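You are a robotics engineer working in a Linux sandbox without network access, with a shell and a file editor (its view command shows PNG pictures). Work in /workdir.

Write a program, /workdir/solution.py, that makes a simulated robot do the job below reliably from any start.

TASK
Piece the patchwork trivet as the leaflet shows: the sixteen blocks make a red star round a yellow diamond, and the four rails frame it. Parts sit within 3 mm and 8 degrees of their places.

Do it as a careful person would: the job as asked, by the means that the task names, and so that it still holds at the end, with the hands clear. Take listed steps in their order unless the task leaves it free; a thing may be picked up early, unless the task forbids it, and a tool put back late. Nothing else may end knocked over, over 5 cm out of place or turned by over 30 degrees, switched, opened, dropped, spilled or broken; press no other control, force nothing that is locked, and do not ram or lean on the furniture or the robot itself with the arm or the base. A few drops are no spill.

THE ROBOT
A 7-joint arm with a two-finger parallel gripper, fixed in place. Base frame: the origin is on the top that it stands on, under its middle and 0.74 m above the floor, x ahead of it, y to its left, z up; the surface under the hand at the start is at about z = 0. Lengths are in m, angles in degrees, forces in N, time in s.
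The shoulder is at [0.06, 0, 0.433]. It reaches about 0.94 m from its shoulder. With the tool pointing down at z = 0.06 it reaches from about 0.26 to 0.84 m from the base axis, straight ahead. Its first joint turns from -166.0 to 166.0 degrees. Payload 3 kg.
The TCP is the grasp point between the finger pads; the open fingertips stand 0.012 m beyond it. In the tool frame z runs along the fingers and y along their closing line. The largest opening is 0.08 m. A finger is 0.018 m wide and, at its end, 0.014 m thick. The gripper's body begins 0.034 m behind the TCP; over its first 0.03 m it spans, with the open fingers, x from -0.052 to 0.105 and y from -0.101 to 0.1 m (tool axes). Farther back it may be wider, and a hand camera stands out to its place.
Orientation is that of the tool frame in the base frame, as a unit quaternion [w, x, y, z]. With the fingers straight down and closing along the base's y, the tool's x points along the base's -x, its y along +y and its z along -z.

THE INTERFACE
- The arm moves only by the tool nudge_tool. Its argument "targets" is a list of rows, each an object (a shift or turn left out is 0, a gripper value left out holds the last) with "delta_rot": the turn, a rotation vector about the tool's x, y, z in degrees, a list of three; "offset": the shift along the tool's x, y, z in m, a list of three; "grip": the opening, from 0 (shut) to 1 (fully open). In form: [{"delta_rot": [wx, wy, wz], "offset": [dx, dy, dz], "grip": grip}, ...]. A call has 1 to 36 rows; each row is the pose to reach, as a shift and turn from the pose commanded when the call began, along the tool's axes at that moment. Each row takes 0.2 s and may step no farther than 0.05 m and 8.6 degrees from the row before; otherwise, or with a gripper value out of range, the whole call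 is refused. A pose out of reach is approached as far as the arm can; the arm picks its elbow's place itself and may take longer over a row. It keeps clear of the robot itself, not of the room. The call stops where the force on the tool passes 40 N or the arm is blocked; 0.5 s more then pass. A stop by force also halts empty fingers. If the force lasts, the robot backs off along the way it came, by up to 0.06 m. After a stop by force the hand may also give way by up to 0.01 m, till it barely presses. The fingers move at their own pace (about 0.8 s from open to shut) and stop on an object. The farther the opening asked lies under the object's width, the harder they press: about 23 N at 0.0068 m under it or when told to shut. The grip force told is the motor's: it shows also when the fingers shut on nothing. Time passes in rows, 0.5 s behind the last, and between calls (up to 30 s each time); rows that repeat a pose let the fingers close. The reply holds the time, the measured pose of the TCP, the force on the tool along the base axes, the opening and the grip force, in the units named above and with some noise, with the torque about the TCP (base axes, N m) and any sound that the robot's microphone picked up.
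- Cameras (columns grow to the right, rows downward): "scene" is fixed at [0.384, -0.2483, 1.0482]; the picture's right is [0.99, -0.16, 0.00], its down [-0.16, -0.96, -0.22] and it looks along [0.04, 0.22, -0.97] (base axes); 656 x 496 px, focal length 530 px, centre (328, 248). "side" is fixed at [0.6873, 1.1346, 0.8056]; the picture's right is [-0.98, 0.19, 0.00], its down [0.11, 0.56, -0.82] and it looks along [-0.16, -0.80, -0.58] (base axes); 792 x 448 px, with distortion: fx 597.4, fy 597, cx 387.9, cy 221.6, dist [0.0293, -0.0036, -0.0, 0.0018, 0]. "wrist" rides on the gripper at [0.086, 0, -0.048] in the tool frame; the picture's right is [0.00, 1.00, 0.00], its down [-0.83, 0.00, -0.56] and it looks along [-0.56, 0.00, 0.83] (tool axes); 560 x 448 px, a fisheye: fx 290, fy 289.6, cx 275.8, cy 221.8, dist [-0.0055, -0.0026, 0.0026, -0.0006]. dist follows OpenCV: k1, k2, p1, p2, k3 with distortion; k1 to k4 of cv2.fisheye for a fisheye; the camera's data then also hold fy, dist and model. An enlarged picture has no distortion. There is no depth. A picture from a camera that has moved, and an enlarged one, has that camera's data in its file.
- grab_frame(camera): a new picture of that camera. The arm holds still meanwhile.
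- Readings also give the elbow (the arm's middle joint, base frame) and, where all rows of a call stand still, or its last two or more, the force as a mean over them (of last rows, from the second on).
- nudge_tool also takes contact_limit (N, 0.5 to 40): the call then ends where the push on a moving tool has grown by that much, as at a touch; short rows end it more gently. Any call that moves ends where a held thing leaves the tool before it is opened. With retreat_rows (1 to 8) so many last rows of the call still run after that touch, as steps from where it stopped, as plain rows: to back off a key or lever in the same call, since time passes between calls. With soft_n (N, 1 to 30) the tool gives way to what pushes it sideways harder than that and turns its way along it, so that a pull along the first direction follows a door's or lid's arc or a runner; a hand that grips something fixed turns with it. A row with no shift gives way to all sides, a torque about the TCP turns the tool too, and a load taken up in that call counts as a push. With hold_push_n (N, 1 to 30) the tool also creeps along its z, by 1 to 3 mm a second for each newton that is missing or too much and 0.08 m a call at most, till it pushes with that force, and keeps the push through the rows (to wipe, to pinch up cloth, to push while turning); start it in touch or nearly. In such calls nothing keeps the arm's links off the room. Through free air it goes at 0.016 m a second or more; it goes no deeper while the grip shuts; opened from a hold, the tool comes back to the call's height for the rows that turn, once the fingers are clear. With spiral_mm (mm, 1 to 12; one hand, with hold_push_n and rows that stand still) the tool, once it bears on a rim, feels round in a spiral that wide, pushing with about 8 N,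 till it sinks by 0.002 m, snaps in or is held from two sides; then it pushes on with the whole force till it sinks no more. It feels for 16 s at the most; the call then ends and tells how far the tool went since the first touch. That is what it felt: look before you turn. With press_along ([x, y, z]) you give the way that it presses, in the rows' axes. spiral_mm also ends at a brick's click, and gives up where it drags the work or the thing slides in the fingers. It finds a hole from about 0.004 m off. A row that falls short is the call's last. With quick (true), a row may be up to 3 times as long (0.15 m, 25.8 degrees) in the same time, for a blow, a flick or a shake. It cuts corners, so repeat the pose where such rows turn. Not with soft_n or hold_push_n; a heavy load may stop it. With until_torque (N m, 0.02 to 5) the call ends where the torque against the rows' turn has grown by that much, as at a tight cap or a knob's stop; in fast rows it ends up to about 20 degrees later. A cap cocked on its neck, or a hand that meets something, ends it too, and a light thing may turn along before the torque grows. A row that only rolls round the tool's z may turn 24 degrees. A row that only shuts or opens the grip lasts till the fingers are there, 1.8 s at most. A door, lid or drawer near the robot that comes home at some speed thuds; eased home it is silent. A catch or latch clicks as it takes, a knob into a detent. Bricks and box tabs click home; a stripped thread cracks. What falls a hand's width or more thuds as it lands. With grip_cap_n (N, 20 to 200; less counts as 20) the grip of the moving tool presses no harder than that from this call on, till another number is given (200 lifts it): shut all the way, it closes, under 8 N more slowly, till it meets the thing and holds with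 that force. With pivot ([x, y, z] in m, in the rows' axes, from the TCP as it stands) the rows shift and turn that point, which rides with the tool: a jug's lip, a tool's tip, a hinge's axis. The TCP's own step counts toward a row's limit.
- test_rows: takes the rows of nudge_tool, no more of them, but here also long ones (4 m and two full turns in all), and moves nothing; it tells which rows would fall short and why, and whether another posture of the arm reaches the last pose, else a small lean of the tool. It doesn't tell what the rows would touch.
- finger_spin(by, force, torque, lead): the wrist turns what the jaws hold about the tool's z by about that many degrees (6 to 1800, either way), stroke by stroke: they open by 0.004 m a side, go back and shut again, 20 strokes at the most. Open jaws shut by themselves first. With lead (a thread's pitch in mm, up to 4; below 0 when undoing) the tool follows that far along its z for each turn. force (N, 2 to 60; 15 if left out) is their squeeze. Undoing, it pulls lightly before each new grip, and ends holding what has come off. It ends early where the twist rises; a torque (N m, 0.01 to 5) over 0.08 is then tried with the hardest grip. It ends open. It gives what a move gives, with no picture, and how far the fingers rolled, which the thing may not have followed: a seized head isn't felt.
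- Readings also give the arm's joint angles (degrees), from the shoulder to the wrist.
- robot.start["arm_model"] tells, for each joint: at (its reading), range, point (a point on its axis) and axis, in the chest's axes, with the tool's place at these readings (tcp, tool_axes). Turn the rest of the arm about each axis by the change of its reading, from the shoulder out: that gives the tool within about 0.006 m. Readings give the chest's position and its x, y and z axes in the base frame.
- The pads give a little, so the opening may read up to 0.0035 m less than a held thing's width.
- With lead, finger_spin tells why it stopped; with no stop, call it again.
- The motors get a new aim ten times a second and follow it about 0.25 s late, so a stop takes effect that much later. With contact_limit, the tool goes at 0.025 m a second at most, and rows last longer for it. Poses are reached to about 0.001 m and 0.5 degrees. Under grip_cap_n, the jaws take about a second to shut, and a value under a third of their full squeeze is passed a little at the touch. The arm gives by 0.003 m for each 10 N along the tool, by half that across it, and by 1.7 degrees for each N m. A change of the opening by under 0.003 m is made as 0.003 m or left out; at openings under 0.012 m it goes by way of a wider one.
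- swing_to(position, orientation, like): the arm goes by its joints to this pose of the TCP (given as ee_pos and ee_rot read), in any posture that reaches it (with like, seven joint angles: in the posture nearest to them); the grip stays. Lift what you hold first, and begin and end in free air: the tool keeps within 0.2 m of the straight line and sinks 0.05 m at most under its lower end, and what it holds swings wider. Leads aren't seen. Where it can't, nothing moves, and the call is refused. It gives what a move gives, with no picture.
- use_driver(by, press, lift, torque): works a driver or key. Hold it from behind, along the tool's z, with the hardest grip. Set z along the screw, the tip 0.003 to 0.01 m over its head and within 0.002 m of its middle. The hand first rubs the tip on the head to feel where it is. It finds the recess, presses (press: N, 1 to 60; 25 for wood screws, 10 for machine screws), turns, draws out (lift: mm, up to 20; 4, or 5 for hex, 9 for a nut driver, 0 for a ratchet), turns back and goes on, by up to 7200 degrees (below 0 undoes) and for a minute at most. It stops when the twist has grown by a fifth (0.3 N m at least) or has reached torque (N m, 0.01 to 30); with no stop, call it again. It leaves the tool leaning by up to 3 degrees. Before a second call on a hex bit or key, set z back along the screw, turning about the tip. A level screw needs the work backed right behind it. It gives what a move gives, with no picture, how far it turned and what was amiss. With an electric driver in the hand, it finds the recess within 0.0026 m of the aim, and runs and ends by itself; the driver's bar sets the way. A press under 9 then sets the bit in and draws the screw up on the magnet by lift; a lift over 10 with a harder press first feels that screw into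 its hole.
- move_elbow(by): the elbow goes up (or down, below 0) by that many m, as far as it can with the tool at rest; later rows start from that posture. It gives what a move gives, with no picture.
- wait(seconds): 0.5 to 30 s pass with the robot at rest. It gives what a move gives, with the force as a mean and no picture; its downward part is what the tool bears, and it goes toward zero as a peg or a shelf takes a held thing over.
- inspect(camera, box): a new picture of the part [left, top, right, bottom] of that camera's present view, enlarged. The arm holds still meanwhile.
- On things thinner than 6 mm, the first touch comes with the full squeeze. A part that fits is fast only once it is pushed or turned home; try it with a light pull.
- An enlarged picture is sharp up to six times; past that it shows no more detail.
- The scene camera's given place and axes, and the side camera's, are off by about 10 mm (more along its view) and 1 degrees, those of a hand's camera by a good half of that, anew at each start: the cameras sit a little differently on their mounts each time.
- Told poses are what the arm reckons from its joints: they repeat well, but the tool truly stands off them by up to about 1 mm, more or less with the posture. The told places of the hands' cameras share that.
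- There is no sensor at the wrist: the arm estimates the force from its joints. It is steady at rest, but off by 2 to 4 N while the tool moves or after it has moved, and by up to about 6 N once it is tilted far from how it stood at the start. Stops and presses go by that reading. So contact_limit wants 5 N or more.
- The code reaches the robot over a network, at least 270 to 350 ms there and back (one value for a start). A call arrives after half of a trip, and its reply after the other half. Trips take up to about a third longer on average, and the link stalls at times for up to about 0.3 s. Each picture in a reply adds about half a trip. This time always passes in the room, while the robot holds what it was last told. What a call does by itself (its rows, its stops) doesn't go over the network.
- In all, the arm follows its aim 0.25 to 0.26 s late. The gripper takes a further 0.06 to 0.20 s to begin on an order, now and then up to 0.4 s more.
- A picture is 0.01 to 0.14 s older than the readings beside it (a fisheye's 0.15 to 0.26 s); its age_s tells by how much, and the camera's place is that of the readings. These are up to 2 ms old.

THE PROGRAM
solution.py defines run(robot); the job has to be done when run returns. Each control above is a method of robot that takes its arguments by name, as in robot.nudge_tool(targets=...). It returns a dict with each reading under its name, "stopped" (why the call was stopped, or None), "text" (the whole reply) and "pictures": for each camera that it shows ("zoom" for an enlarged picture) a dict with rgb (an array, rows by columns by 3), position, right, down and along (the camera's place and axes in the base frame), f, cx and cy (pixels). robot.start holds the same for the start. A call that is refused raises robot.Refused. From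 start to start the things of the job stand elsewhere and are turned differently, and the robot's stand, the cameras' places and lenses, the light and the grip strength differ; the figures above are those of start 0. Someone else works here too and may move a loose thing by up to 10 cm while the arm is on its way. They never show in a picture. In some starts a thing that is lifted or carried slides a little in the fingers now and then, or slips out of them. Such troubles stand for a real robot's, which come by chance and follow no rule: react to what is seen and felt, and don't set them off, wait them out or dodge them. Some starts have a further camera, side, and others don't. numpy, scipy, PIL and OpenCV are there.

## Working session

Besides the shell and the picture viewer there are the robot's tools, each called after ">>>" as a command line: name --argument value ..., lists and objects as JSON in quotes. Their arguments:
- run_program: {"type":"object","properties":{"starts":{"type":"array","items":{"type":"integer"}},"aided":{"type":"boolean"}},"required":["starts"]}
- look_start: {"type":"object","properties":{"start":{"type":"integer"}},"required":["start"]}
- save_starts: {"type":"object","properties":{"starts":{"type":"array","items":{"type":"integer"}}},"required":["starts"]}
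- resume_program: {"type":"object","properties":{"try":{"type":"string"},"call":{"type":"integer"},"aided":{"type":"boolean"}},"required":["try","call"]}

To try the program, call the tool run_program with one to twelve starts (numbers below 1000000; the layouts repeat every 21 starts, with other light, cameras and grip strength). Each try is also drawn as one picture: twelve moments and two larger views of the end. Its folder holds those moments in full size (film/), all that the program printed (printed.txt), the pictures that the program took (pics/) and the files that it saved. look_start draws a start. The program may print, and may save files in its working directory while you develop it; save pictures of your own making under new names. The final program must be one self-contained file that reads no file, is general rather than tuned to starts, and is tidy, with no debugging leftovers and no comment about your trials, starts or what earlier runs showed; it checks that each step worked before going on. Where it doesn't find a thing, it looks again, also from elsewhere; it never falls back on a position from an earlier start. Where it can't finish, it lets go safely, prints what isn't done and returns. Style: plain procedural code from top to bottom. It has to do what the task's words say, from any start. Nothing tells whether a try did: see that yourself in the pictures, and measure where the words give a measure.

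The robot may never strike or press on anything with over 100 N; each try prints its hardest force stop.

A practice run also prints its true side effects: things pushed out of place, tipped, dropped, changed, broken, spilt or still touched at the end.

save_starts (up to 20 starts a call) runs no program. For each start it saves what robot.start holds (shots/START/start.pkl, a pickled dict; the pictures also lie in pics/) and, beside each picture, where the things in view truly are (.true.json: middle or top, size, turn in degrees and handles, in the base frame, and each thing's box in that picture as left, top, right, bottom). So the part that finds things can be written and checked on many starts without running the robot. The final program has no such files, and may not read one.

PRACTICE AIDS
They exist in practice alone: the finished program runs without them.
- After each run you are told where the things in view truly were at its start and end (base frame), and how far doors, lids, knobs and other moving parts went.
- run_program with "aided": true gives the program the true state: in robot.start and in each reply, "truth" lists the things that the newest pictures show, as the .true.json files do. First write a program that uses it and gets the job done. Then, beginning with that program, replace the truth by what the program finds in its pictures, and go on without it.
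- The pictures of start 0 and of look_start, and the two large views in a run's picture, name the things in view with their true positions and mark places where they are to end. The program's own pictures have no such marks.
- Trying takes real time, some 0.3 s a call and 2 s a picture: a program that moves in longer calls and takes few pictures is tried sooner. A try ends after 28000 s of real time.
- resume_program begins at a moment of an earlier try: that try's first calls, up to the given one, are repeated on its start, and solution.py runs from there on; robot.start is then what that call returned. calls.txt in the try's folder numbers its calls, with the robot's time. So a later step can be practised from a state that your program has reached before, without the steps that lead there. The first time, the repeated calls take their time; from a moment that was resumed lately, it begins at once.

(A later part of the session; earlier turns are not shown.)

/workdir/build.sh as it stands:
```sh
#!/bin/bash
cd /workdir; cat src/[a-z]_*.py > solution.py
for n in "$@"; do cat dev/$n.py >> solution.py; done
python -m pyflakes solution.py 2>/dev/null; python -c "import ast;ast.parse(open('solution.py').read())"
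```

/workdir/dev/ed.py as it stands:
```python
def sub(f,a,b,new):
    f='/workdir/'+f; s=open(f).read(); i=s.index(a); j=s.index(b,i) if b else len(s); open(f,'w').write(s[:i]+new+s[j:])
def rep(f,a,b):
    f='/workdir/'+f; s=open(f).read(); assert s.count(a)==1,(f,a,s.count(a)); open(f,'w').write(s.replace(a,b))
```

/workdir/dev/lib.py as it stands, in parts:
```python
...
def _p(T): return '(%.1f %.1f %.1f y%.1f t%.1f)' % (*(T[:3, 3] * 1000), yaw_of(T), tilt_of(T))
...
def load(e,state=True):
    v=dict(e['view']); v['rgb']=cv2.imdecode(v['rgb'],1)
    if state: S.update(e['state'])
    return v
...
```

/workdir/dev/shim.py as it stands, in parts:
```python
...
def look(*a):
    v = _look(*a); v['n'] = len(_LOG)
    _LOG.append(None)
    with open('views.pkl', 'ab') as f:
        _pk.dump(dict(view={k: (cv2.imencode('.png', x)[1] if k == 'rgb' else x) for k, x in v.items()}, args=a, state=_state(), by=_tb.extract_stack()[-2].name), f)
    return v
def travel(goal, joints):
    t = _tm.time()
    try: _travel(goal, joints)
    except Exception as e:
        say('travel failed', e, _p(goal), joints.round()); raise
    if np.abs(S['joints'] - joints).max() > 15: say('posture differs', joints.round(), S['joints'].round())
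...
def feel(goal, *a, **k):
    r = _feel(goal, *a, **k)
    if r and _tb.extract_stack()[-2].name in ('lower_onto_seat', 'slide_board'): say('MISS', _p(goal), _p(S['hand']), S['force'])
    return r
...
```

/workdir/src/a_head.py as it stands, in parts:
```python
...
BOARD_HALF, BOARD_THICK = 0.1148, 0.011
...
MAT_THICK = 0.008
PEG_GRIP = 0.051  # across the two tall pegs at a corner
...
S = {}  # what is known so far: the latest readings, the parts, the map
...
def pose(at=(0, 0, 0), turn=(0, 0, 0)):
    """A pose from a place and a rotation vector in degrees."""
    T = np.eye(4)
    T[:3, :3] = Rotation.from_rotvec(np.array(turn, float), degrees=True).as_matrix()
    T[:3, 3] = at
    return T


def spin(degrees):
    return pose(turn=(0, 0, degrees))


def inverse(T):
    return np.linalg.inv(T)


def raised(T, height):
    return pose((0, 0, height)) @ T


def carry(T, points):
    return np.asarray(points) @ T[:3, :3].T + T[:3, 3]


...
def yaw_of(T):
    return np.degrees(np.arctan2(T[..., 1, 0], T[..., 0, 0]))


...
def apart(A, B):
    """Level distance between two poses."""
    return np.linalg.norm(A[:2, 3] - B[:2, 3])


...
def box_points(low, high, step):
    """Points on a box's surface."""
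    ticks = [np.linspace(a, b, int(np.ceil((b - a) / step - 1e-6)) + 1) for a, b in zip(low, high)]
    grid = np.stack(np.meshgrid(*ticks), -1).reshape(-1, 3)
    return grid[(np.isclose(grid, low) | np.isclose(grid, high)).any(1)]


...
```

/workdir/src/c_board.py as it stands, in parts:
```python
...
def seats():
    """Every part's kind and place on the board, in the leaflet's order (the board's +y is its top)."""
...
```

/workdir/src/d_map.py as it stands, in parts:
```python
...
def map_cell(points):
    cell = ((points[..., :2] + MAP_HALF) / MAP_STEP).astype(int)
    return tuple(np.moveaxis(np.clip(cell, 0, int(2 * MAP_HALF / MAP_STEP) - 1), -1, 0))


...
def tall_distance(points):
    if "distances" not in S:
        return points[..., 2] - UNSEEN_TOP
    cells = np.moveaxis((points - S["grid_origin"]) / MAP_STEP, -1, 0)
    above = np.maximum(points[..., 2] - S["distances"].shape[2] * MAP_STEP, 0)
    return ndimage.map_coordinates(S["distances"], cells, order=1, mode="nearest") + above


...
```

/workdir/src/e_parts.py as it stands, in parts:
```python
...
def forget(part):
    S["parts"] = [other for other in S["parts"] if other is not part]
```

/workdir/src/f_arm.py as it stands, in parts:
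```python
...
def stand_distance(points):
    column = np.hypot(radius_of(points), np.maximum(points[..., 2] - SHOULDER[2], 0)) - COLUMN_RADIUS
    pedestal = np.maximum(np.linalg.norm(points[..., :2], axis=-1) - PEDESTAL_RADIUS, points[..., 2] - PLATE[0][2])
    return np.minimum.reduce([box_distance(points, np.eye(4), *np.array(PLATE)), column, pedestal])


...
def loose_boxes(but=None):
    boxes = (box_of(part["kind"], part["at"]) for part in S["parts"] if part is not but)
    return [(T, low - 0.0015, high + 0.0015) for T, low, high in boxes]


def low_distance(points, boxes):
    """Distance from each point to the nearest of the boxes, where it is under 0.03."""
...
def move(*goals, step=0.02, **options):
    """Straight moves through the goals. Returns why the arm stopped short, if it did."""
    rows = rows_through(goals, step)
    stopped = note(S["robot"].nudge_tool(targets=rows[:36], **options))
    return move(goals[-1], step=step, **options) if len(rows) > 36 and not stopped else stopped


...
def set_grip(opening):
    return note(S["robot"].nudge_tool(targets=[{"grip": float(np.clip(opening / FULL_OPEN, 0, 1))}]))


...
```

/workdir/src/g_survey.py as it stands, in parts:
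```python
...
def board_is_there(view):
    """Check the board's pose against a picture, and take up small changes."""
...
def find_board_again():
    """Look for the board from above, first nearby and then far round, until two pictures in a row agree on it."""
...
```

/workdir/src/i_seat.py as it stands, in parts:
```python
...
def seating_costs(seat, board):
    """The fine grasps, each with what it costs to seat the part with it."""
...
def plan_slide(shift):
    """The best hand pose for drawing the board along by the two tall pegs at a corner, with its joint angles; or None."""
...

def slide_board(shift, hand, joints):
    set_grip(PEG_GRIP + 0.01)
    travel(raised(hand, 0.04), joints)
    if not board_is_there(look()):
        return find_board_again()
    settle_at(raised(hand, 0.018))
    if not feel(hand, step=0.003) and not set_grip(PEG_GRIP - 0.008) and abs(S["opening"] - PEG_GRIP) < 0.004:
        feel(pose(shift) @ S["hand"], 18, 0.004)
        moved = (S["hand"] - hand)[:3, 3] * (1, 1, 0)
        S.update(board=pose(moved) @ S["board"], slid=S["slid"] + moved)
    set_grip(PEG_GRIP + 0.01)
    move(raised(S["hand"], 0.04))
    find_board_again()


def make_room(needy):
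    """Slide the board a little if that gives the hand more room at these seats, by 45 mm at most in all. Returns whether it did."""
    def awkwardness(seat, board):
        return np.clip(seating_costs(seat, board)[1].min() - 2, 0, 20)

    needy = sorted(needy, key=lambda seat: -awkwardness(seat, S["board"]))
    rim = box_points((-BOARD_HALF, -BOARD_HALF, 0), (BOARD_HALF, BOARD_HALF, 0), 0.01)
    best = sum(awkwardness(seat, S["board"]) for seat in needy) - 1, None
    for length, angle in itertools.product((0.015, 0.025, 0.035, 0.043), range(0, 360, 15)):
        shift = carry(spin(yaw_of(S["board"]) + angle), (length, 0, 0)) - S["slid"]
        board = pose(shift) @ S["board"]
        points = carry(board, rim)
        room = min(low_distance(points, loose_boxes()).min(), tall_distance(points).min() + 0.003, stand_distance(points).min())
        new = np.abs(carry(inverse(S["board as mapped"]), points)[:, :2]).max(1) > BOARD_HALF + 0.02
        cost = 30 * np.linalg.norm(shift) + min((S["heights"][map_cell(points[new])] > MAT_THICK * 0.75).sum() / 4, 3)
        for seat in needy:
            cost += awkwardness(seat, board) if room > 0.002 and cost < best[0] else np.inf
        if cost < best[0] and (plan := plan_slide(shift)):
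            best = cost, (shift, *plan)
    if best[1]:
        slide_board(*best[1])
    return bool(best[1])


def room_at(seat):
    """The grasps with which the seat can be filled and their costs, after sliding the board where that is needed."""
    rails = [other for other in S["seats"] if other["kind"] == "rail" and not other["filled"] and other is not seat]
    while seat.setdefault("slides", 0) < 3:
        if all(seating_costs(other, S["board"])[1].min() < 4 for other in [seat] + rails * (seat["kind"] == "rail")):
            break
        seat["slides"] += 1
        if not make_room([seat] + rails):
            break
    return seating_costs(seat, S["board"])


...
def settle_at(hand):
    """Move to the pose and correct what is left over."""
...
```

```bash
cd /workdir; cat src/g_survey.py; cat dev/shim.py; cat dev/lib.py; ls runs/027_start114 runs/027_start114/film
```

```text
# ---------------------------------------------------------------- getting to know the table

SWEEP_RADIUS, SWEEP_HEIGHT, SWEEP_END = 0.47, 0.36, 100  # beyond that azimuth a post stands on the plate


def sweep_to(angle):
    """Go to a high pose at this azimuth, the camera looking almost straight down. Returns whether the arm got there."""
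    return go_to_best([hand_pose(polar(SWEEP_RADIUS, angle, SWEEP_HEIGHT), angle + 270, 25)], 0)


def find_board_roughly():
    """Find the board in the scene camera's picture or else from above; the arm ends high up."""
    move(raised(S["hand"], max(0.0, SWEEP_HEIGHT - S["hand"][2, 3])), step=0.04)
    view = make_view(S["robot"].grab_frame(camera="scene")["pictures"]["scene"], 0)
    view["usable"] = np.ones(view["rgb"].shape[:2], np.uint8)
    board, score = spot_board(view, (0.4, 0.05), 0.4, range(0, 90, 6))
    for angle in (10, 50, -30, 90, -70):
        if score < 0.65 and sweep_to(angle):
            board, score = spot_board(look(), S["hand"][:2, 3], 0.3, range(0, 90, 6))
    if score < 0.65:
        raise RuntimeError("the board is nowhere to be seen")
    return board


def sweep(middle):
    """Overlapping views from above, along an arc across the board's azimuth."""
    angles = np.arange(min(middle + 60, SWEEP_END), middle - 75, -10)
    views = [look() for angle in angles[::-1 if azimuth(S["hand"][:3, 3]) < middle else 1] if sweep_to(angle)]
    if len(views) < 5:
        raise RuntimeError("cannot get above the table")
    return views


def best_board(views, near):
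    """The board's pose from the one of the views that is closest to it."""
    view = min(views, key=lambda v: np.linalg.norm(v["told"][:2, 3] - near[:2, 3]))
    board, _ = spot_board(view, near[:2, 3], 0.1, range(0, 90, 3))
    return levelled(fit_board(view, board, (0.008, 0.004, 0.003), (0.01, 0.01, 0.01, 1, 1, 4))[0], S["level"])


def tip_height(hand):
    """Height of the fingertips' lowest edge."""
    return carry(hand, [(-0.009, 0, TIP), (0.009, 0, TIP)])[:, 2].min()


def touch_down(lowest, force=7):
    """Feel straight down, the fingertips going no lower than given. The height at which they touch, or None."""
    touched = feel(raised(S["hand"], lowest - tip_height(S["hand"])), force)
    return tip_height(S["hand"]) if touched else None


def view_board_all_round():
    """Close views of the board from several sides, and its pose in each."""
    views, boards = [], []
    for turn, aside, distance in ((270, 0.06, 0.2), (350, 0, 0.24), (270, -0.07, 0.28), (180, 0.07, 0.24), (100, 0, 0.24), (180, -0.06, 0.18)):
        centre = S["board"][:3, 3]
        choices = [(change, farther) for change in (0, -15, 15, -30) for farther in (0, 0.05, 0.1, 0.18)]
        hands = [viewing_pose(centre, azimuth(centre) + turn + change, 0, distance + farther) @ pose((0, aside, 0)) for change, farther in choices]
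        if go_to_best(hands, np.array([abs(change) / 20 + farther * 10 for change, farther in choices])):
            view = look(centre, 0.14)
            board, score = spot_board(view, centre, 0.12, yaw_of(S["board"]) + np.arange(-30, 31, 2))
            board, share = fit_board(view, board, (0.006, 0.003, 0.002, 0.0015), (0.01, 0.01, 0.01, 2, 2, 3))
            if score > 0.3 and share > 0.55:
                views.append(view)
                boards.append(board)
                S["board"] = levelled(board, S["level"])
    return views, boards


def feel_level():
    """Measure the height of the board's face by a touch between its pegs."""
    set_grip(0)
    for attempt in range(3):
        above = S["board"][:3, 3] + (0, 0, 0.05)
        if go_to_best([hand_pose(above, yaw_of(S["board"]) + turn) for turn in range(0, 360, 90)], 0) and board_is_there(look()):
            feel(raised(S["hand"], -0.028), step=0.005)
            height = touch_down(S["level"] - 0.008)
            move(raised(S["hand"], 0.06))
            if height is not None and abs(height - S["level"]) < 0.004:
                S["level"] = height
                return
        find_board_again()


def calibrate():
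    """Measure how the camera sits on the hand. The views must agree, which they do only if the board has stayed put."""
    for attempt in range(4):
        views, boards = view_board_all_round()
        if len(views) < 4:
            continue
        mount, board, error = solve_mount(views, boards)
        if error < 0.0009:
            boards = [view["told"] @ mount @ inverse(camera_of(view)) @ T for view, T in zip(views, boards)]
            S.update(mount=mount, board=board, calibrated=True)
            feel_level()
            S["mount"] = solve_mount(views, boards)[0]
            return find_board_again()
    raise RuntimeError("the views of the board do not agree")


def begin(robot):
    start = robot.start
    lens = make_view(start["pictures"]["wrist"], start["grip_width"])
    S.clear()
    S.update(robot=robot, lens=lens, shift=lens["hand"][:3, 3] - start["ee_pos"], mount=np.eye(4), calibrated=False,
             level=BOARD_THICK, seats=seats(), parts=[], held=None, shunned=[], slid=np.zeros(3))
    load_arm(start)
    note(start)


def face_leaflet():
    """Turn the board's frame so that its top is the side on which the leaflet stands."""
    frames = [S["board"] @ spin(turn) for turn in range(0, 360, 90)]
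    beyond = [(x, 0.27, 0.12) for x in (-0.06, 0, 0.06)]
    S["board"] = min(frames, key=lambda T: tall_distance(carry(T, beyond)).mean())


def list_parts(views):
    S["parts"] = agreed_parts([part for view in views for part in find_parts(view, view["told"][:3, 3], 0.5)])


def survey():
    """Map the table, calibrate the camera and list the loose parts."""
    board = find_board_roughly()
    views = sweep(azimuth(board[:3, 3]))
    S["board"] = S["board as mapped"] = best_board(views, board)
    build_map(views)
    calibrate()
    for view in views:
        view.pop("usable", None)
    build_map(views)
    face_leaflet()
    list_parts(views)
    unmap_parts()


# ---------------------------------------------------------------- looking again

def view_from_above(point, distance, half, earlier):
    """A picture of what lies round the point, from the handiest side that the earlier views were not taken from; or None."""
    choices = [(yaw, lean, farther) for yaw in range(0, 360, 30) for lean in (0, 20) for farther in (0, 0.08)]
    hands = np.array([viewing_pose(point, yaw, lean, distance + farther) for yaw, lean, farther in choices])
    costs = np.array([(20 - lean) / 60 + farther * 10 for _, lean, farther in choices])
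    costs += [0 if in_sight(carry(hand, CAMERA_AT), point) else 5 for hand in hands]
    for view in earlier:
        costs += 3 * (abs(wrap(yaw_of(hands) - yaw_of(view["hand"]))) < 50)
    return look(point, half) if go_to_best(hands, costs) else None


def held_boxes(view):
    return [box_of(S["held"]["kind"], view["hand"] @ S["held"]["at"])] if S["held"] else []


def board_is_there(view):
    """Check the board's pose against a picture, and take up small changes."""
    board, share = fit_board(view, S["board"], (0.003, 0.0015), (0.0008, 0.0008, 0.0007, 0.1, 0.1, 0.25), held_boxes(view))
    if share < 0.55 or apart(board, S["board"]) > 0.002:
        return False
    S["board"] = levelled(board, S["level"])
    return True


def find_board_again():
    """Look for the board from above, first nearby and then far round, until two pictures in a row agree on it."""
    last, sure = [], False
    for attempt in range(8):
        reach = 0.13 if attempt < 3 else 0.4
        view = view_from_above(S["board"][:3, 3], 0.22 if sure else 0.28, 0.16 if sure else 2 * reach, last)
        if view is None:
            break
        last = [view]
        if sure and board_is_there(view):
            return
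        board, score = spot_board(view, S["board"][:3, 3], reach, yaw_of(S["board"]) + np.arange(-45, 46, 3))
        board, share = fit_board(view, board, (0.007, 0.004, 0.002, 0.0015), (0.006, 0.006, 0.0006, 0.1, 0.1, 3), held_boxes(view))
        sure = score > 0.25 and share > 0.55
        if sure:
            S["board"] = levelled(board, S["level"])
    raise RuntimeError("the board is lost")


def any_loose(kind):
    """Whether a loose part is known that is of this kind, or may be."""
    return any(part["kind"] in (kind, *UNNAMED) for part in S["parts"])


def search_near(point, kind):
    """Look round a point from three sides, for a part of this kind above all."""
    point = np.array([point[0], point[1], S["level"]])
    views = []
    for distance in (0.26, 0.22, 0.28):
        view = view_from_above(point, distance, 0.24 if kind == "rail" else 0.17, views)
        views += [view] if view else []
    sightings = [part for view in views for part in find_parts(view, point, 0.2)]
    if kind == "rail":
        fallen = [{"kind": kind, "at": at, "doubt": 0.0} for at in fallen_rails(views, point)]
        sightings = [part for part in sightings if all(apart(part["at"], other["at"]) > 0.02 for other in fallen)] + fallen
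    elif len(views) > 1 and (at := tumbled_block(views, point)) is not None:
        same = [part for part in sightings if tilt_of(at) < 12 and np.linalg.norm((part["at"] - at)[:3, 3]) < 0.007]
        sightings = [part for part in sightings if part["kind"] == "rail" or apart(part["at"], at) > 0.025]
        sightings += same or [{"kind": "tumbled", "at": at, "doubt": 0.0}]
    remember(sightings)


def search_everywhere(kind):
    """Sweep the table anew, then look more closely at the board and round the robot's stand."""
    find_board_again()
    centre = S["board"][:3, 3]
    list_parts(sweep(azimuth(centre)))
    for point in [centre] + [polar(0.24, azimuth(centre) + angle, 0) for angle in (-55, -20, -85, 30)]:
        if not any_loose(kind):
            search_near(point, kind)




# ---- development shim
import pickle as _pk, time as _tm, traceback as _tb
np.set_printoptions(precision=1, suppress=True, linewidth=170)
_OUT = open('out.txt', 'w'); _LOG = []; _T0 = _tm.time()
def say(*a): print('%4.0f|%5.0f' % (_tm.time() - _T0, S.get('clock', 0)), *a, file=_OUT, flush=True)
def _p(T): return '(%.1f %.1f %.1f y%.1f t%.1f)' % (*(T[:3, 3] * 1000), yaw_of(T), tilt_of(T))
_note, _look, _travel = note, look, travel
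def note(reply):
    r = _note(reply); S['clock'] = reply['clock']; S['force'] = reply['ft_force']
    if r and 'by as much as was asked' not in r: say('STOPPED', r[:200], _p(S['hand']), reply['ft_force'])
    if reply.get('sound'): say('SOUND', reply['sound'])
    return r
def _state():
    import copy
    return copy.deepcopy({k: S[k] for k in ('mount', 'level', 'seats', 'parts', 'held', 'board', 'calibrated', 'joints', 'hand', 'opening', 'shift') if k in S})
def look(*a):
    v = _look(*a); v['n'] = len(_LOG)
    _LOG.append(None)
    with open('views.pkl', 'ab') as f:
        _pk.dump(dict(view={k: (cv2.imencode('.png', x)[1] if k == 'rgb' else x) for k, x in v.items()}, args=a, state=_state(), by=_tb.extract_stack()[-2].name), f)
    return v
def travel(goal, joints):
    t = _tm.time()
    try: _travel(goal, joints)
    except Exception as e:
        say('travel failed', e, _p(goal), joints.round()); raise
    if np.abs(S['joints'] - joints).max() > 15: say('posture differs', joints.round(), S['joints'].round())
def _wrap(name, before=None, after=None):
    f = globals()[name]
    def g(*a, **k):
        if before: say(name, before(*a, **k))
        try: r = f(*a, **k)
        except Exception as e:
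            say(name, 'raised', repr(e)[:300]); raise
        if after: say(name, '->', after(r, *a, **k))
        return r
    globals()[name] = g
def _g(T): return '(%.1f %.1f %.1f r%s)' % (*(T[:3, 3] * 1000), rotation_of(pose(turn=(180, 0, 0)) @ T).round(1))
def _parts(): return ' '.join(p['kind'][:2] + '(%.0f %.0f %.0f)' % tuple(p['at'][:3, 3] * 1000) for p in S['parts'])
def _dump(name):
    import copy
    _pk.dump({k: v for k, v in S.items() if k != 'robot'}, open(name, 'wb'))
_wrap('survey', None, lambda r: (_dump('S.pkl'), _p(S['board']), '%.4f' % S['level'], len(S['parts']), _parts())[1:])
_wrap('fill', lambda s: ('=========', [x is s for x in S['seats']].index(True), s['kind']))
_wrap('pick', lambda p, *a: (p['kind'], _p(p['at'])), lambda r, *a: (r, round(S['opening'], 4), _p(S['hand']), S['held'] and _g(S['held']['at'])))
_wrap('look_at_part', None, lambda r, p: (r, 'v%d' % (len(_LOG) - 1), _p(p['at']), '%.2f' % p['doubt']))
_wrap('measure_grip', lambda: _g(S['held']['at']), lambda r: (bool(r), 'v%d' % (len(_LOG) - 1), _g(S['held']['at'])))
_wrap('close_on', None, lambda r, p, plan: (r, _p(p['at'])))
_wrap('turn_over', lambda: '')
_wrap('move_out', lambda p: (p['kind'], _p(p['at'])))
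_wrap('board_is_there', None, lambda r, v: (r, 'v%d' % v['n'], _p(S['board'])))
_wrap('lower_onto_seat', None, lambda r, s: (r, _p(S['hand']), S['held'] and _p(inverse(S['board'] @ s['at']) @ S['hand'] @ S['held']['at'])))
_wrap('touch_down', None, lambda r, *a: r and round(r * 1000, 1))
_wrap('let_go', None, lambda r, s: (r, 'v%d' % (len(_LOG) - 1)) if not r or s['kind']=='rail' else r)
_wrap('swing')
_wrap('sink_swaying', lambda h, r: (round(h * 1000, 1), r), lambda r, *a: (r and 'MISS', _p(S['hand']), S['force']))
_wrap('solve_mount', None, lambda r, *a: (len(a[0]), round(r[2] * 1000, 2)))
_feel = feel
def feel(goal, *a, **k):
    r = _feel(goal, *a, **k)
    if r and _tb.extract_stack()[-2].name in ('lower_onto_seat', 'slide_board'): say('MISS', _p(goal), _p(S['hand']), S['force'])
    return r
_wrap('check_trivet', None, lambda r: ('v%d' % (len(_LOG) - 1), [int(s['filled']) for s in S['seats']]))
_wrap('set_aside', lambda *a: _p(S['hand']), lambda r, *a: (_p(S['hand']), S['parts'][-1]['kind'], _p(S['parts'][-1]['at'])))
_wrap('make_room', lambda s: [round(seating_costs(x, S['board'])[1].min(), 1) for x in s], lambda r, *a: _p(S['board']))
_wrap('slide_board', lambda s, h, j: (s * 1000, _p(h)))
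_wrap('search_near', lambda p, *k: (k, np.array(p) * 1000), lambda r, p, *a: ('v%d' % (len(_LOG) - 1), [q['kind'] + _p(q['at']) for q in S['parts'] if apart(q['at'], pose(p)) < .13 and 'eye' in q][::-1][:3]))
_wrap('search_everywhere', lambda k: k, lambda r, *a: _parts())
_wrap('find_board_again', lambda: '', lambda r: _p(S['board']))
_wrap('recover', lambda: _p(S['hand']))
_wrap('fetch')
_wrap('tumbled_block', None, lambda r, *a: r is not None and _p(r))
_wrap('fallen_rails', None, lambda r, *a: [_p(T) for T in r])
_run = run
def run(robot):
    try: _run(robot)
    except Exception:
        say(_tb.format_exc()); raise
    finally:
        _dump('Send.pkl')
    say('END')
import pickle,time,sys,json,glob
sys.path.insert(0,'/workdir')
exec(''.join(open(f).read() for f in sorted(glob.glob('/workdir/src/[a-z]_*.py'))))
np.set_printoptions(precision=1,suppress=True,linewidth=200)
def _p(T): return '(%.1f %.1f %.1f y%.1f t%.1f)' % (*(T[:3, 3] * 1000), yaw_of(T), tilt_of(T))
def views_of(run):
    out=[]
    with open(glob.glob(f'/workdir/runs/{run}*/views.pkl')[0],'rb') as f:
        while True:
            try: e=pickle.load(f)
            except EOFError: return out
            out.append(e)
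def load(e,state=True):
    v=dict(e['view']); v['rgb']=cv2.imdecode(v['rgb'],1)
    if state: S.update(e['state'])
    return v
def start(st):
    class R:
        start=pickle.load(open(f'/workdir/shots/{st%21}/start.pkl','rb'))
        Refused=KeyError
    begin(R)
def truth(st):
    T={}
    for f in glob.glob(f'/workdir/shots/{st%21}/pics/*.true.json'):
        for t in json.load(open(f))['things']: T[tuple(t['centre'])]=t
    return list(T.values())
def dots(im,v,P,c=(0,255,0),r=1):
    for u in project(v,P):
        if np.abs(u).max()<5000: cv2.circle(im,(int(round(u[0]*8)),int(round(u[1]*8))),r*6,c,-1,cv2.LINE_AA,3)
def wire(im,v,T,low,high,c=(0,255,0)):
    P=box_points(low,high,.002); P=P[(np.isclose(P,low)|np.isclose(P,high)).sum(1)>1]
    dots(im,v,carry(T,P),c)
def show(ims,cols=3,name='a'):
    h=max(i.shape[0] for i in ims); w=max(i.shape[1] for i in ims)
    ims=[np.pad(i,((0,h-i.shape[0]),(0,w-i.shape[1]),(0,0))) for i in ims]+[np.zeros((h,w,3),np.uint8)]*(-len(ims)%cols)
    cv2.imwrite(f'/workdir/tmp/{name}.png',np.vstack([np.hstack(ims[i:i+cols]) for i in range(0,len(ims),cols)])[...,::-1])
runs/027_start114:
S.pkl
Send.pkl
calls.txt
film
film.png
out.txt
pics
printed.txt
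solution.py
views.pkl

runs/027_start114/film:
00_0s.png
01_32s.png
02_104s.png
03_148s.png
04_212s.png
05_298s.png
06_457s.png
07_626s.png
08_774s.png
09_906s.png
10_1118s.png
11_1273s.png
```

```bash
cd /workdir; grep -n -E "make_room|slide_board|MISS|=====|find_board_again ->" runs/027_start114/out.txt | sed -n 1,60p | cut -c1-170; cat > dev/t57.py <<'E'
exec(open('/workdir/dev/lib.py').read())
S.update(pickle.load(open(sys.argv[1],'rb')))
for s in S['seats']: s['filled']=s['kind']!='rail'
S['parts']=[p for p in S['parts'] if p['kind']=='rail']
print(_p(S['board']),[_p(p['at']) for p in S['parts']])
rails=[s for s in S['seats'] if s['kind']=='rail']
print([round(seating_costs(s,S['board'])[1].min(),1) for s in rails])
rim = box_points((-BOARD_HALF, -BOARD_HALF, 0), (BOARD_HALF, BOARD_HALF, 0), 0.01)
xs=np.arange(-.06,.061,.015)
print('      ',xs*1000)
for y in np.arange(0.0,-.091,-.0075):
    row=[]
    for x in xs:
        b=S['board']@pose((x,y,0)); P=carry(b,rim)
        room = min(low_distance(P, loose_boxes()).min(), tall_distance(P).min() + 0.003, stand_distance(P).min())
        row.append('%4.1f%s'%(seating_costs(rails[0],b)[1].min(),' ' if room>.002 else '*'))
    print('%5.1f'%(y*1000),' '.join(row))
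E
python3 dev/t57.py runs/027_start114/S.pkl
```

```text
7:  73|   85 find_board_again -> (456.9 -25.1 12.1 y44.5 t0.0)
9: 112|   85 fill ('=========', 0, 'cream')
27: 179|  175 fill ('=========', 1, 'red')
38: 210|  214 fill ('=========', 2, 'red')
49: 240|  249 fill ('=========', 3, 'cream')
60: 271|  286 fill ('=========', 4, 'red')
71: 305|  326 fill ('=========', 5, 'blue')
82: 336|  362 fill ('=========', 6, 'blue')
93: 364|  395 fill ('=========', 7, 'red')
104: 395|  434 fill ('=========', 8, 'red')
115: 424|  471 fill ('=========', 9, 'blue')
126: 457|  515 fill ('=========', 10, 'blue')
138: 500|  565 fill ('=========', 11, 'red')
150: 530|  605 fill ('=========', 12, 'cream')
161: 560|  642 fill ('=========', 13, 'red')
172: 590|  679 fill ('=========', 14, 'red')
183: 624|  723 fill ('=========', 15, 'cream')
194: 656|  765 fill ('=========', 16, 'rail')
195: 657|  765 make_room [np.float64(inf), np.float64(0.8), np.float64(1.2), np.float64(1.0)]
196: 660|  765 slide_board (array([-24.4,  25.1,   0. ]), '(451.0 101.5 28.1 y110.6 t0.0)')
200: 700|  792 find_board_again -> (444.1 -1.7 12.1 y-131.0 t0.0)
201: 700|  792 make_room -> (444.1 -1.7 12.1 y-131.0 t0.0)
202: 700|  792 make_room [np.float64(inf), np.float64(0.8), np.float64(1.3), np.float64(1.1)]
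203: 703|  792 slide_board (array([-8.5,  3.5,  0. ]), '(460.8 -127.2 28.1 y115.3 t0.0)')
207: 733|  816 find_board_again -> (438.9 1.3 12.1 y-132.6 t0.0)
208: 733|  816 make_room -> (438.9 1.3 12.1 y-132.6 t0.0)
209: 733|  816 make_room [np.float64(inf), np.float64(0.8), np.float64(1.4), np.float64(1.2)]
210: 736|  816 slide_board (array([-0.1,  2.5,  0. ]), '(452.0 -124.6 28.1 y113.7 t0.0)')
214: 760|  838 find_board_again -> (439.5 3.2 12.1 y-132.7 t0.0)
215: 760|  838 make_room -> (439.5 3.2 12.1 y-132.7 t0.0)
227: 764|  846 fill ('=========', 17, 'rail')
228: 764|  846 make_room [np.float64(0.8), np.float64(inf), np.float64(1.4), np.float64(1.2)]
229: 767|  846 slide_board (array([-0.4,  0.9,  0. ]), '(452.6 -122.8 28.1 y113.7 t0.0)')
233: 795|  870 find_board_again -> (439.2 3.5 12.1 y-132.8 t0.0)
234: 795|  870 make_room -> (439.2 3.5 12.1 y-132.8 t0.0)
235: 795|  870 make_room [np.float64(0.8), np.float64(inf), np.float64(1.4), np.float64(1.2)]
236: 798|  870 slide_board (array([-0. ,  0.9,  0. ]), '(451.9 -122.5 28.1 y113.5 t0.0)')
240: 821|  892 find_board_again -> (439.0 3.6 12.1 y-132.8 t0.0)
241: 821|  892 make_room -> (439.0 3.6 12.1 y-132.8 t0.0)
254: 875|  938 fill ('=========', 18, 'rail')
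255: 876|  938 make_room [np.float64(1.4), np.float64(inf), np.float64(1.2)]
256: 878|  938 slide_board (array([-0.,  1.,  0.]), '(452.4 -122.2 28.1 y113.8 t0.0)')
260: 903|  958 find_board_again -> (439.6 3.5 12.1 y-132.6 t0.0)
261: 903|  958 make_room -> (439.6 3.5 12.1 y-132.6 t0.0)
262: 903|  958 make_room [np.float64(1.4), np.float64(inf), np.float64(1.2)]
263: 905|  958 slide_board (array([-0.2,  1. ,  0. ]), '(452.9 -122.4 28.1 y113.7 t0.0)')
267: 934|  983 find_board_again -> (439.5 3.6 12.1 y-132.7 t0.0)
268: 934|  983 make_room -> (439.5 3.6 12.1 y-132.7 t0.0)
269: 935|  983 make_room [np.float64(1.4), np.float64(inf), np.float64(1.2)]
270: 937|  983 slide_board (array([0.1, 1.2, 0. ]), '(452.6 -122.3 28.1 y113.7 t0.0)')
274: 960| 1008 find_board_again -> (439.7 4.0 12.1 y-132.6 t0.0)
275: 960| 1008 make_room -> (439.7 4.0 12.1 y-132.6 t0.0)
289:1009| 1058 fill ('=========', 19, 'rail')
290:1010| 1058 make_room [np.float64(1.2), np.float64(inf)]
291:1011| 1058 slide_board (array([-0.3,  0.6,  0. ]), '(453.4 -122.2 28.1 y114.0 t0.0)')
295:1035| 1079 find_board_again -> (439.9 3.9 12.1 y-132.4 t0.0)
296:1035| 1079 make_room -> (439.9 3.9 12.1 y-132.4 t0.0)
297:1035| 1079 make_room [np.float64(1.2), np.float64(inf)]
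298:1037| 1079 slide_board (array([-0.2,  0.7,  0. ]), '(453.5 -122.0 28.1 y113.9 t0.0)')
302:1060| 1100 find_board_again -> (439.7 4.0 12.1 y-132.5 t0.0)
(456.9 -25.1 12.1 y-135.5 t0.0) ['(155.6 -285.2 22.1 y-45.0 t0.0)', '(191.6 -249.1 22.0 y-45.1 t0.0)', '(227.6 -213.0 21.8 y-45.0 t0.0)', '(263.9 -176.9 21.7 y-44.8 t0.0)']
[np.float64(inf), np.float64(0.8), np.float64(1.2), np.float64(1.0)]
       [-60. -45. -30. -15.   0.  15.  30.  45.  60.]
  0.0  inf   inf   inf   inf   inf   inf   inf   inf   inf 
 -7.5  inf   inf   inf   inf   inf   inf   inf   inf   inf 
-15.0  inf   inf   inf   inf   inf   inf   inf   inf   inf 
-22.5  inf   inf   inf   inf   inf   inf   inf   inf   inf 
-30.0  inf   inf   inf   inf   inf   inf   inf   inf   inf 
-37.5  2.0   1.7   1.6   1.6   1.6   1.6   1.6   1.6   1.6 
-45.0  1.4   1.3   1.3   1.2   1.2   1.2   1.2   1.2   1.2 
-52.5  1.0   0.9   0.8   0.8   0.8   0.8   0.8   0.8   0.8 
-60.0  0.8   0.8   0.8   0.8   0.8   0.8   0.8   0.8   0.8 
-67.5  0.8   0.8   0.8   0.8   0.8   0.8   0.8   0.8   0.8 
-75.0  0.8   0.8   0.8   0.8   0.8   0.8   0.8   0.8   0.8 
-82.5  0.8   0.8   0.8   0.8   0.8   0.8   0.8   0.8   0.8 
-90.0  0.8   0.8   0.8   0.8   0.8   0.8   0.8   0.8   0.8 
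```

View /workdir/runs/027_start114/film/08_774s.png

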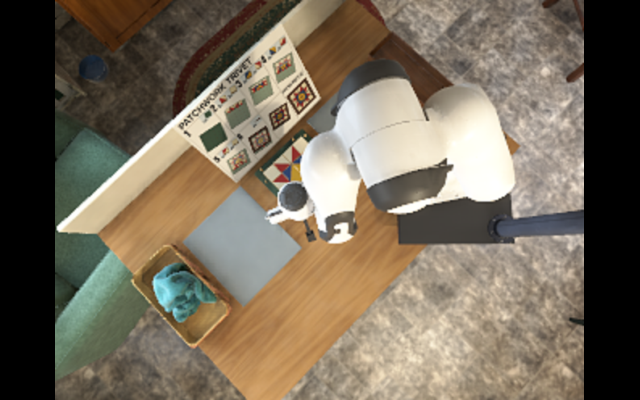

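```bash
cd /workdir; cat > /tmp/e.py <<'E'
exec(open('/workdir/dev/ed.py').read())
sub('src/i_seat.py','def slide_board(','def room_at(','''def slide_board(shift, hand, joints):
    """Draw the board along and measure where it got to, as it may turn and lag behind the hand."""
    set_grip(PEG_GRIP + 0.01)
    travel(raised(hand, 0.04), joints)
    if not board_is_there(look()):
        return find_board_again()
    before = S["board"]
    settle_at(raised(hand, 0.018))
    if not feel(hand, step=0.003) and not set_grip(PEG_GRIP - 0.008) and abs(S["opening"] - PEG_GRIP) < 0.004:
        feel(pose(shift) @ S["hand"], 18, 0.004)
        S["board"] = pose((S["hand"] - hand)[:3, 3] * (1, 1, 0)) @ before
    set_grip(PEG_GRIP + 0.01)
    move(raised(S["hand"], 0.04))
    find_board_again()
    S["slid"] = S["slid"] + (S["board"] - before)[:3, 3]


def make_room(needy):
    """Slide the board if that gives the hand more room at these seats. Returns whether it did.

    It goes over 45 mm in all only where nothing less will do.
    """
    def awkwardness(seat, board):
        return np.clip(seating_costs(seat, board)[1].min() - 2, 0, 20)

    needy = sorted(needy, key=lambda seat: -awkwardness(seat, S["board"]))
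    rim = box_points((-BOARD_HALF, -BOARD_HALF, 0), (BOARD_HALF, BOARD_HALF, 0), 0.01)
    best = sum(awkwardness(seat, S["board"]) for seat in needy) - 1, None
    for length, angle in itertools.product((0.015, 0.025, 0.035, 0.044, 0.06, 0.08), range(0, 360, 15)):
        shift = carry(spin(yaw_of(S["board"]) + angle), (length, 0, 0)) - S["slid"]
        distance, points = np.linalg.norm(shift), carry(pose(shift) @ S["board"], rim)
        room = min(low_distance(points, loose_boxes()).min(), tall_distance(points).min() + 0.003, stand_distance(points).min())
        if distance < 0.005 or room < 0.002:
            continue
        new = np.abs(carry(inverse(S["board as mapped"]), points)[:, :2]).max(1) > BOARD_HALF + 0.02
        cost = 30 * distance + 10 * (length > 0.045) + min((S["heights"][map_cell(points[new])] > MAT_THICK * 0.75).sum() / 4, 3)
        lagging = pose(shift * (1 - 0.003 / distance)) @ S["board"]
        for seat in needy:
            cost += awkwardness(seat, lagging) if cost < best[0] else np.inf
        if cost < best[0] and (plan := plan_slide(shift)):
            best = cost, (shift, *plan)
    if best[1]:
        slide_board(*best[1])
    return bool(best[1])


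''')
rep('src/i_seat.py','seat.setdefault("slides", 0) < 3','seat.setdefault("slides", 0) < 6')
E
cat dev/ed.py; python3 /tmp/e.py; sed -n '/^def make_room/,/^def easiest/p' src/i_seat.py | tail -30
cat > dev/t39.py <<'E'
exec(open('/workdir/dev/lib.py').read())
def slide_board(shift,hand,joints):
    # crude model of the lag: the board turns about the grip
    g=hand[:3,3]*(1,1,0); arm=S['board'][:3,3]*(1,1,0)-g; before=S['board']
    turn=-np.cross(arm,shift)[2]/np.linalg.norm(arm)*185
    S['board']=pose(shift)@pose(g)@spin(turn)@pose(-g)@before; S['slid']=S['slid']+(S['board']-before)[:3,3]
    print('  slide at',k,'in board',(inverse(S['board'])[:3,:3]@shift)*1000,'turn %.1f total %.1f'%(turn,np.linalg.norm(S['slid'])*1000))
for f in sys.argv[1:]:
    S.clear(); S.update(pickle.load(open(f,'rb'))); S.setdefault('board as mapped',S['board']); S.setdefault('slid',np.zeros(3)); S.setdefault('shunned',[])
    print(f); t=time.time()
    c=[]
    for k,s in enumerate(S['seats']):
        c.append(room_at(s)[1].min()); s['filled']=True
        P=[p for p in S['parts'] if p['kind']==s['kind']]
        if P: forget(min(P,key=lambda p:apart(p['at'],S['board'])))
    print(np.array(c),'%.0fs'%(time.time()-t))
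E
ls runs/*/S.pkl; nproc
```

```text
def sub(f,a,b,new):
    f='/workdir/'+f; s=open(f).read(); i=s.index(a); j=s.index(b,i) if b else len(s); open(f,'w').write(s[:i]+new+s[j:])
def rep(f,a,b):
    f='/workdir/'+f; s=open(f).read(); assert s.count(a)==1,(f,a,s.count(a)); open(f,'w').write(s.replace(a,b))
        room = min(low_distance(points, loose_boxes()).min(), tall_distance(points).min() + 0.003, stand_distance(points).min())
        if distance < 0.005 or room < 0.002:
            continue
        new = np.abs(carry(inverse(S["board as mapped"]), points)[:, :2]).max(1) > BOARD_HALF + 0.02
        cost = 30 * distance + 10 * (length > 0.045) + min((S["heights"][map_cell(points[new])] > MAT_THICK * 0.75).sum() / 4, 3)
        lagging = pose(shift * (1 - 0.003 / distance)) @ S["board"]
        for seat in needy:
            cost += awkwardness(seat, lagging) if cost < best[0] else np.inf
        if cost < best[0] and (plan := plan_slide(shift)):
            best = cost, (shift, *plan)
    if best[1]:
        slide_board(*best[1])
    return bool(best[1])


def room_at(seat):
    """The grasps with which the seat can be filled and their costs, after sliding the board where that is needed."""
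    rails = [other for other in S["seats"] if other["kind"] == "rail" and not other["filled"] and other is not seat]
    while seat.setdefault("slides", 0) < 6:
        if all(seating_costs(other, S["board"])[1].min() < 4 for other in [seat] + rails * (seat["kind"] == "rail")):
            break
        seat["slides"] += 1
        if not make_room([seat] + rails):
            break
    return seating_costs(seat, S["board"])


# ---------------------------------------------------------------- choosing a part

def easiest(parts, grasps, costs, limit):
runs/014_start0/S.pkl
runs/015_start0/S.pkl
runs/015_start7/S.pkl
runs/016_start0/S.pkl
runs/016_start7/S.pkl
runs/017_start25/S.pkl
runs/017_start28/S.pkl
runs/020_start49/S.pkl
runs/021_start23/S.pkl
runs/021_start26/S.pkl
runs/021_start32/S.pkl
runs/021_start41/S.pkl
runs/023_start29/S.pkl
runs/023_start35/S.pkl
runs/023_start40/S.pkl
runs/023_start46/S.pkl
runs/023_start47/S.pkl
runs/024_start40/S.pkl
runs/025_start40/S.pkl
runs/026_start29/S.pkl
runs/027_start106/S.pkl
runs/027_start107/S.pkl
runs/027_start108/S.pkl
runs/027_start111/S.pkl
runs/027_start114/S.pkl
runs/027_start115/S.pkl
2
```

```bash
cd /workdir; (OMP_NUM_THREADS=1 timeout 550 python3 dev/t39.py runs/027_start114/S.pkl runs/027_start106/S.pkl runs/027_start108/S.pkl runs/023_start46/S.pkl > tmp/o1.txt 2>&1 &  OMP_NUM_THREADS=1 timeout 550 python3 dev/t39.py runs/023_start47/S.pkl runs/023_start29/S.pkl runs/021_start41/S.pkl runs/020_start49/S.pkl > tmp/o2.txt 2>&1; wait); cat tmp/o1.txt tmp/o2.txt
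```

```text
runs/027_start114/S.pkl
  slide at 16 in board [-23.1 -37.5   0. ] turn 1.6 total 43.5
[1.9 0.8 0.8 0.8 0.  0.8 0.8 0.8 0.  0.8 0.9 1.1 0.3 0.9 1.1 1.4 1.7 0.8 1.3 1.1] 8s
runs/027_start106/S.pkl
  slide at 16 in board [-14.6  -3.5   0. ] turn 1.5 total 13.4
[0.3 0.  0.  0.8 0.  0.8 0.8 1.  0.  0.9 1.1 1.3 0.3 1.1 1.4 2.2 1.6 0.8 1.4 1.2] 7s
runs/027_start108/S.pkl
  slide at 16 in board [-14.4  -4.3   0. ] turn -1.5 total 13.5
[0.3 0.  0.  0.8 0.  0.8 0.9 1.1 0.  0.9 1.1 1.4 0.3 1.1 1.4 2.2 1.7 0.8 1.4 1.3] 7s
runs/023_start46/S.pkl
  slide at 16 in board [  6.3 -43.5   0. ] turn 6.8 total 33.3
[1.2 0.8 0.8 0.8 0.  0.8 0.8 0.8 0.  0.8 0.8 0.8 0.3 0.8 0.8 0.8 3.4 0.8 0.8 0.8] 8s
runs/023_start47/S.pkl
  slide at 13 in board [-31.4  30.8   0. ] turn -0.5 total 43.9
[0.3 0.1 0.2 1.2 0.1 1.2 1.4 2.3 0.3 1.4 2.2 2.4 0.8 1.3 2.4 4.1 1.1 0.8 2.8 1.4] 15s
runs/023_start29/S.pkl
  slide at 16 in board [-18.2 -29.9   0. ] turn 1.3 total 34.6
[0.3 0.3 0.7 0.8 0.  0.8 0.8 0.8 0.  0.8 0.8 0.8 0.3 0.8 0.8 1.1 1.4 0.8 1.  0.8] 10s
runs/021_start41/S.pkl
  slide at 16 in board [  6.9 -13.3   0. ] turn 2.6 total 9.7
[0.3 0.  0.  0.8 0.  0.8 0.8 0.8 0.  0.8 0.9 1.1 0.3 0.8 1.1 2.4 1.7 0.8 1.2 1.1] 7s
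runs/020_start49/S.pkl
  slide at 16 in board [-16.8 -30.7   0. ] turn -1.3 total 34.5
[0.6 0.4 0.6 0.8 0.  0.8 0.9 1.  0.  1.  1.2 1.3 0.4 1.2 1.4 2.2 1.6 0.8 2.2 1.3] 8s
```

```bash
cd /workdir; ./build.sh shim; python3 -m pyflakes solution.py | head
```

```text
python3.13: No module named pyflakes
```

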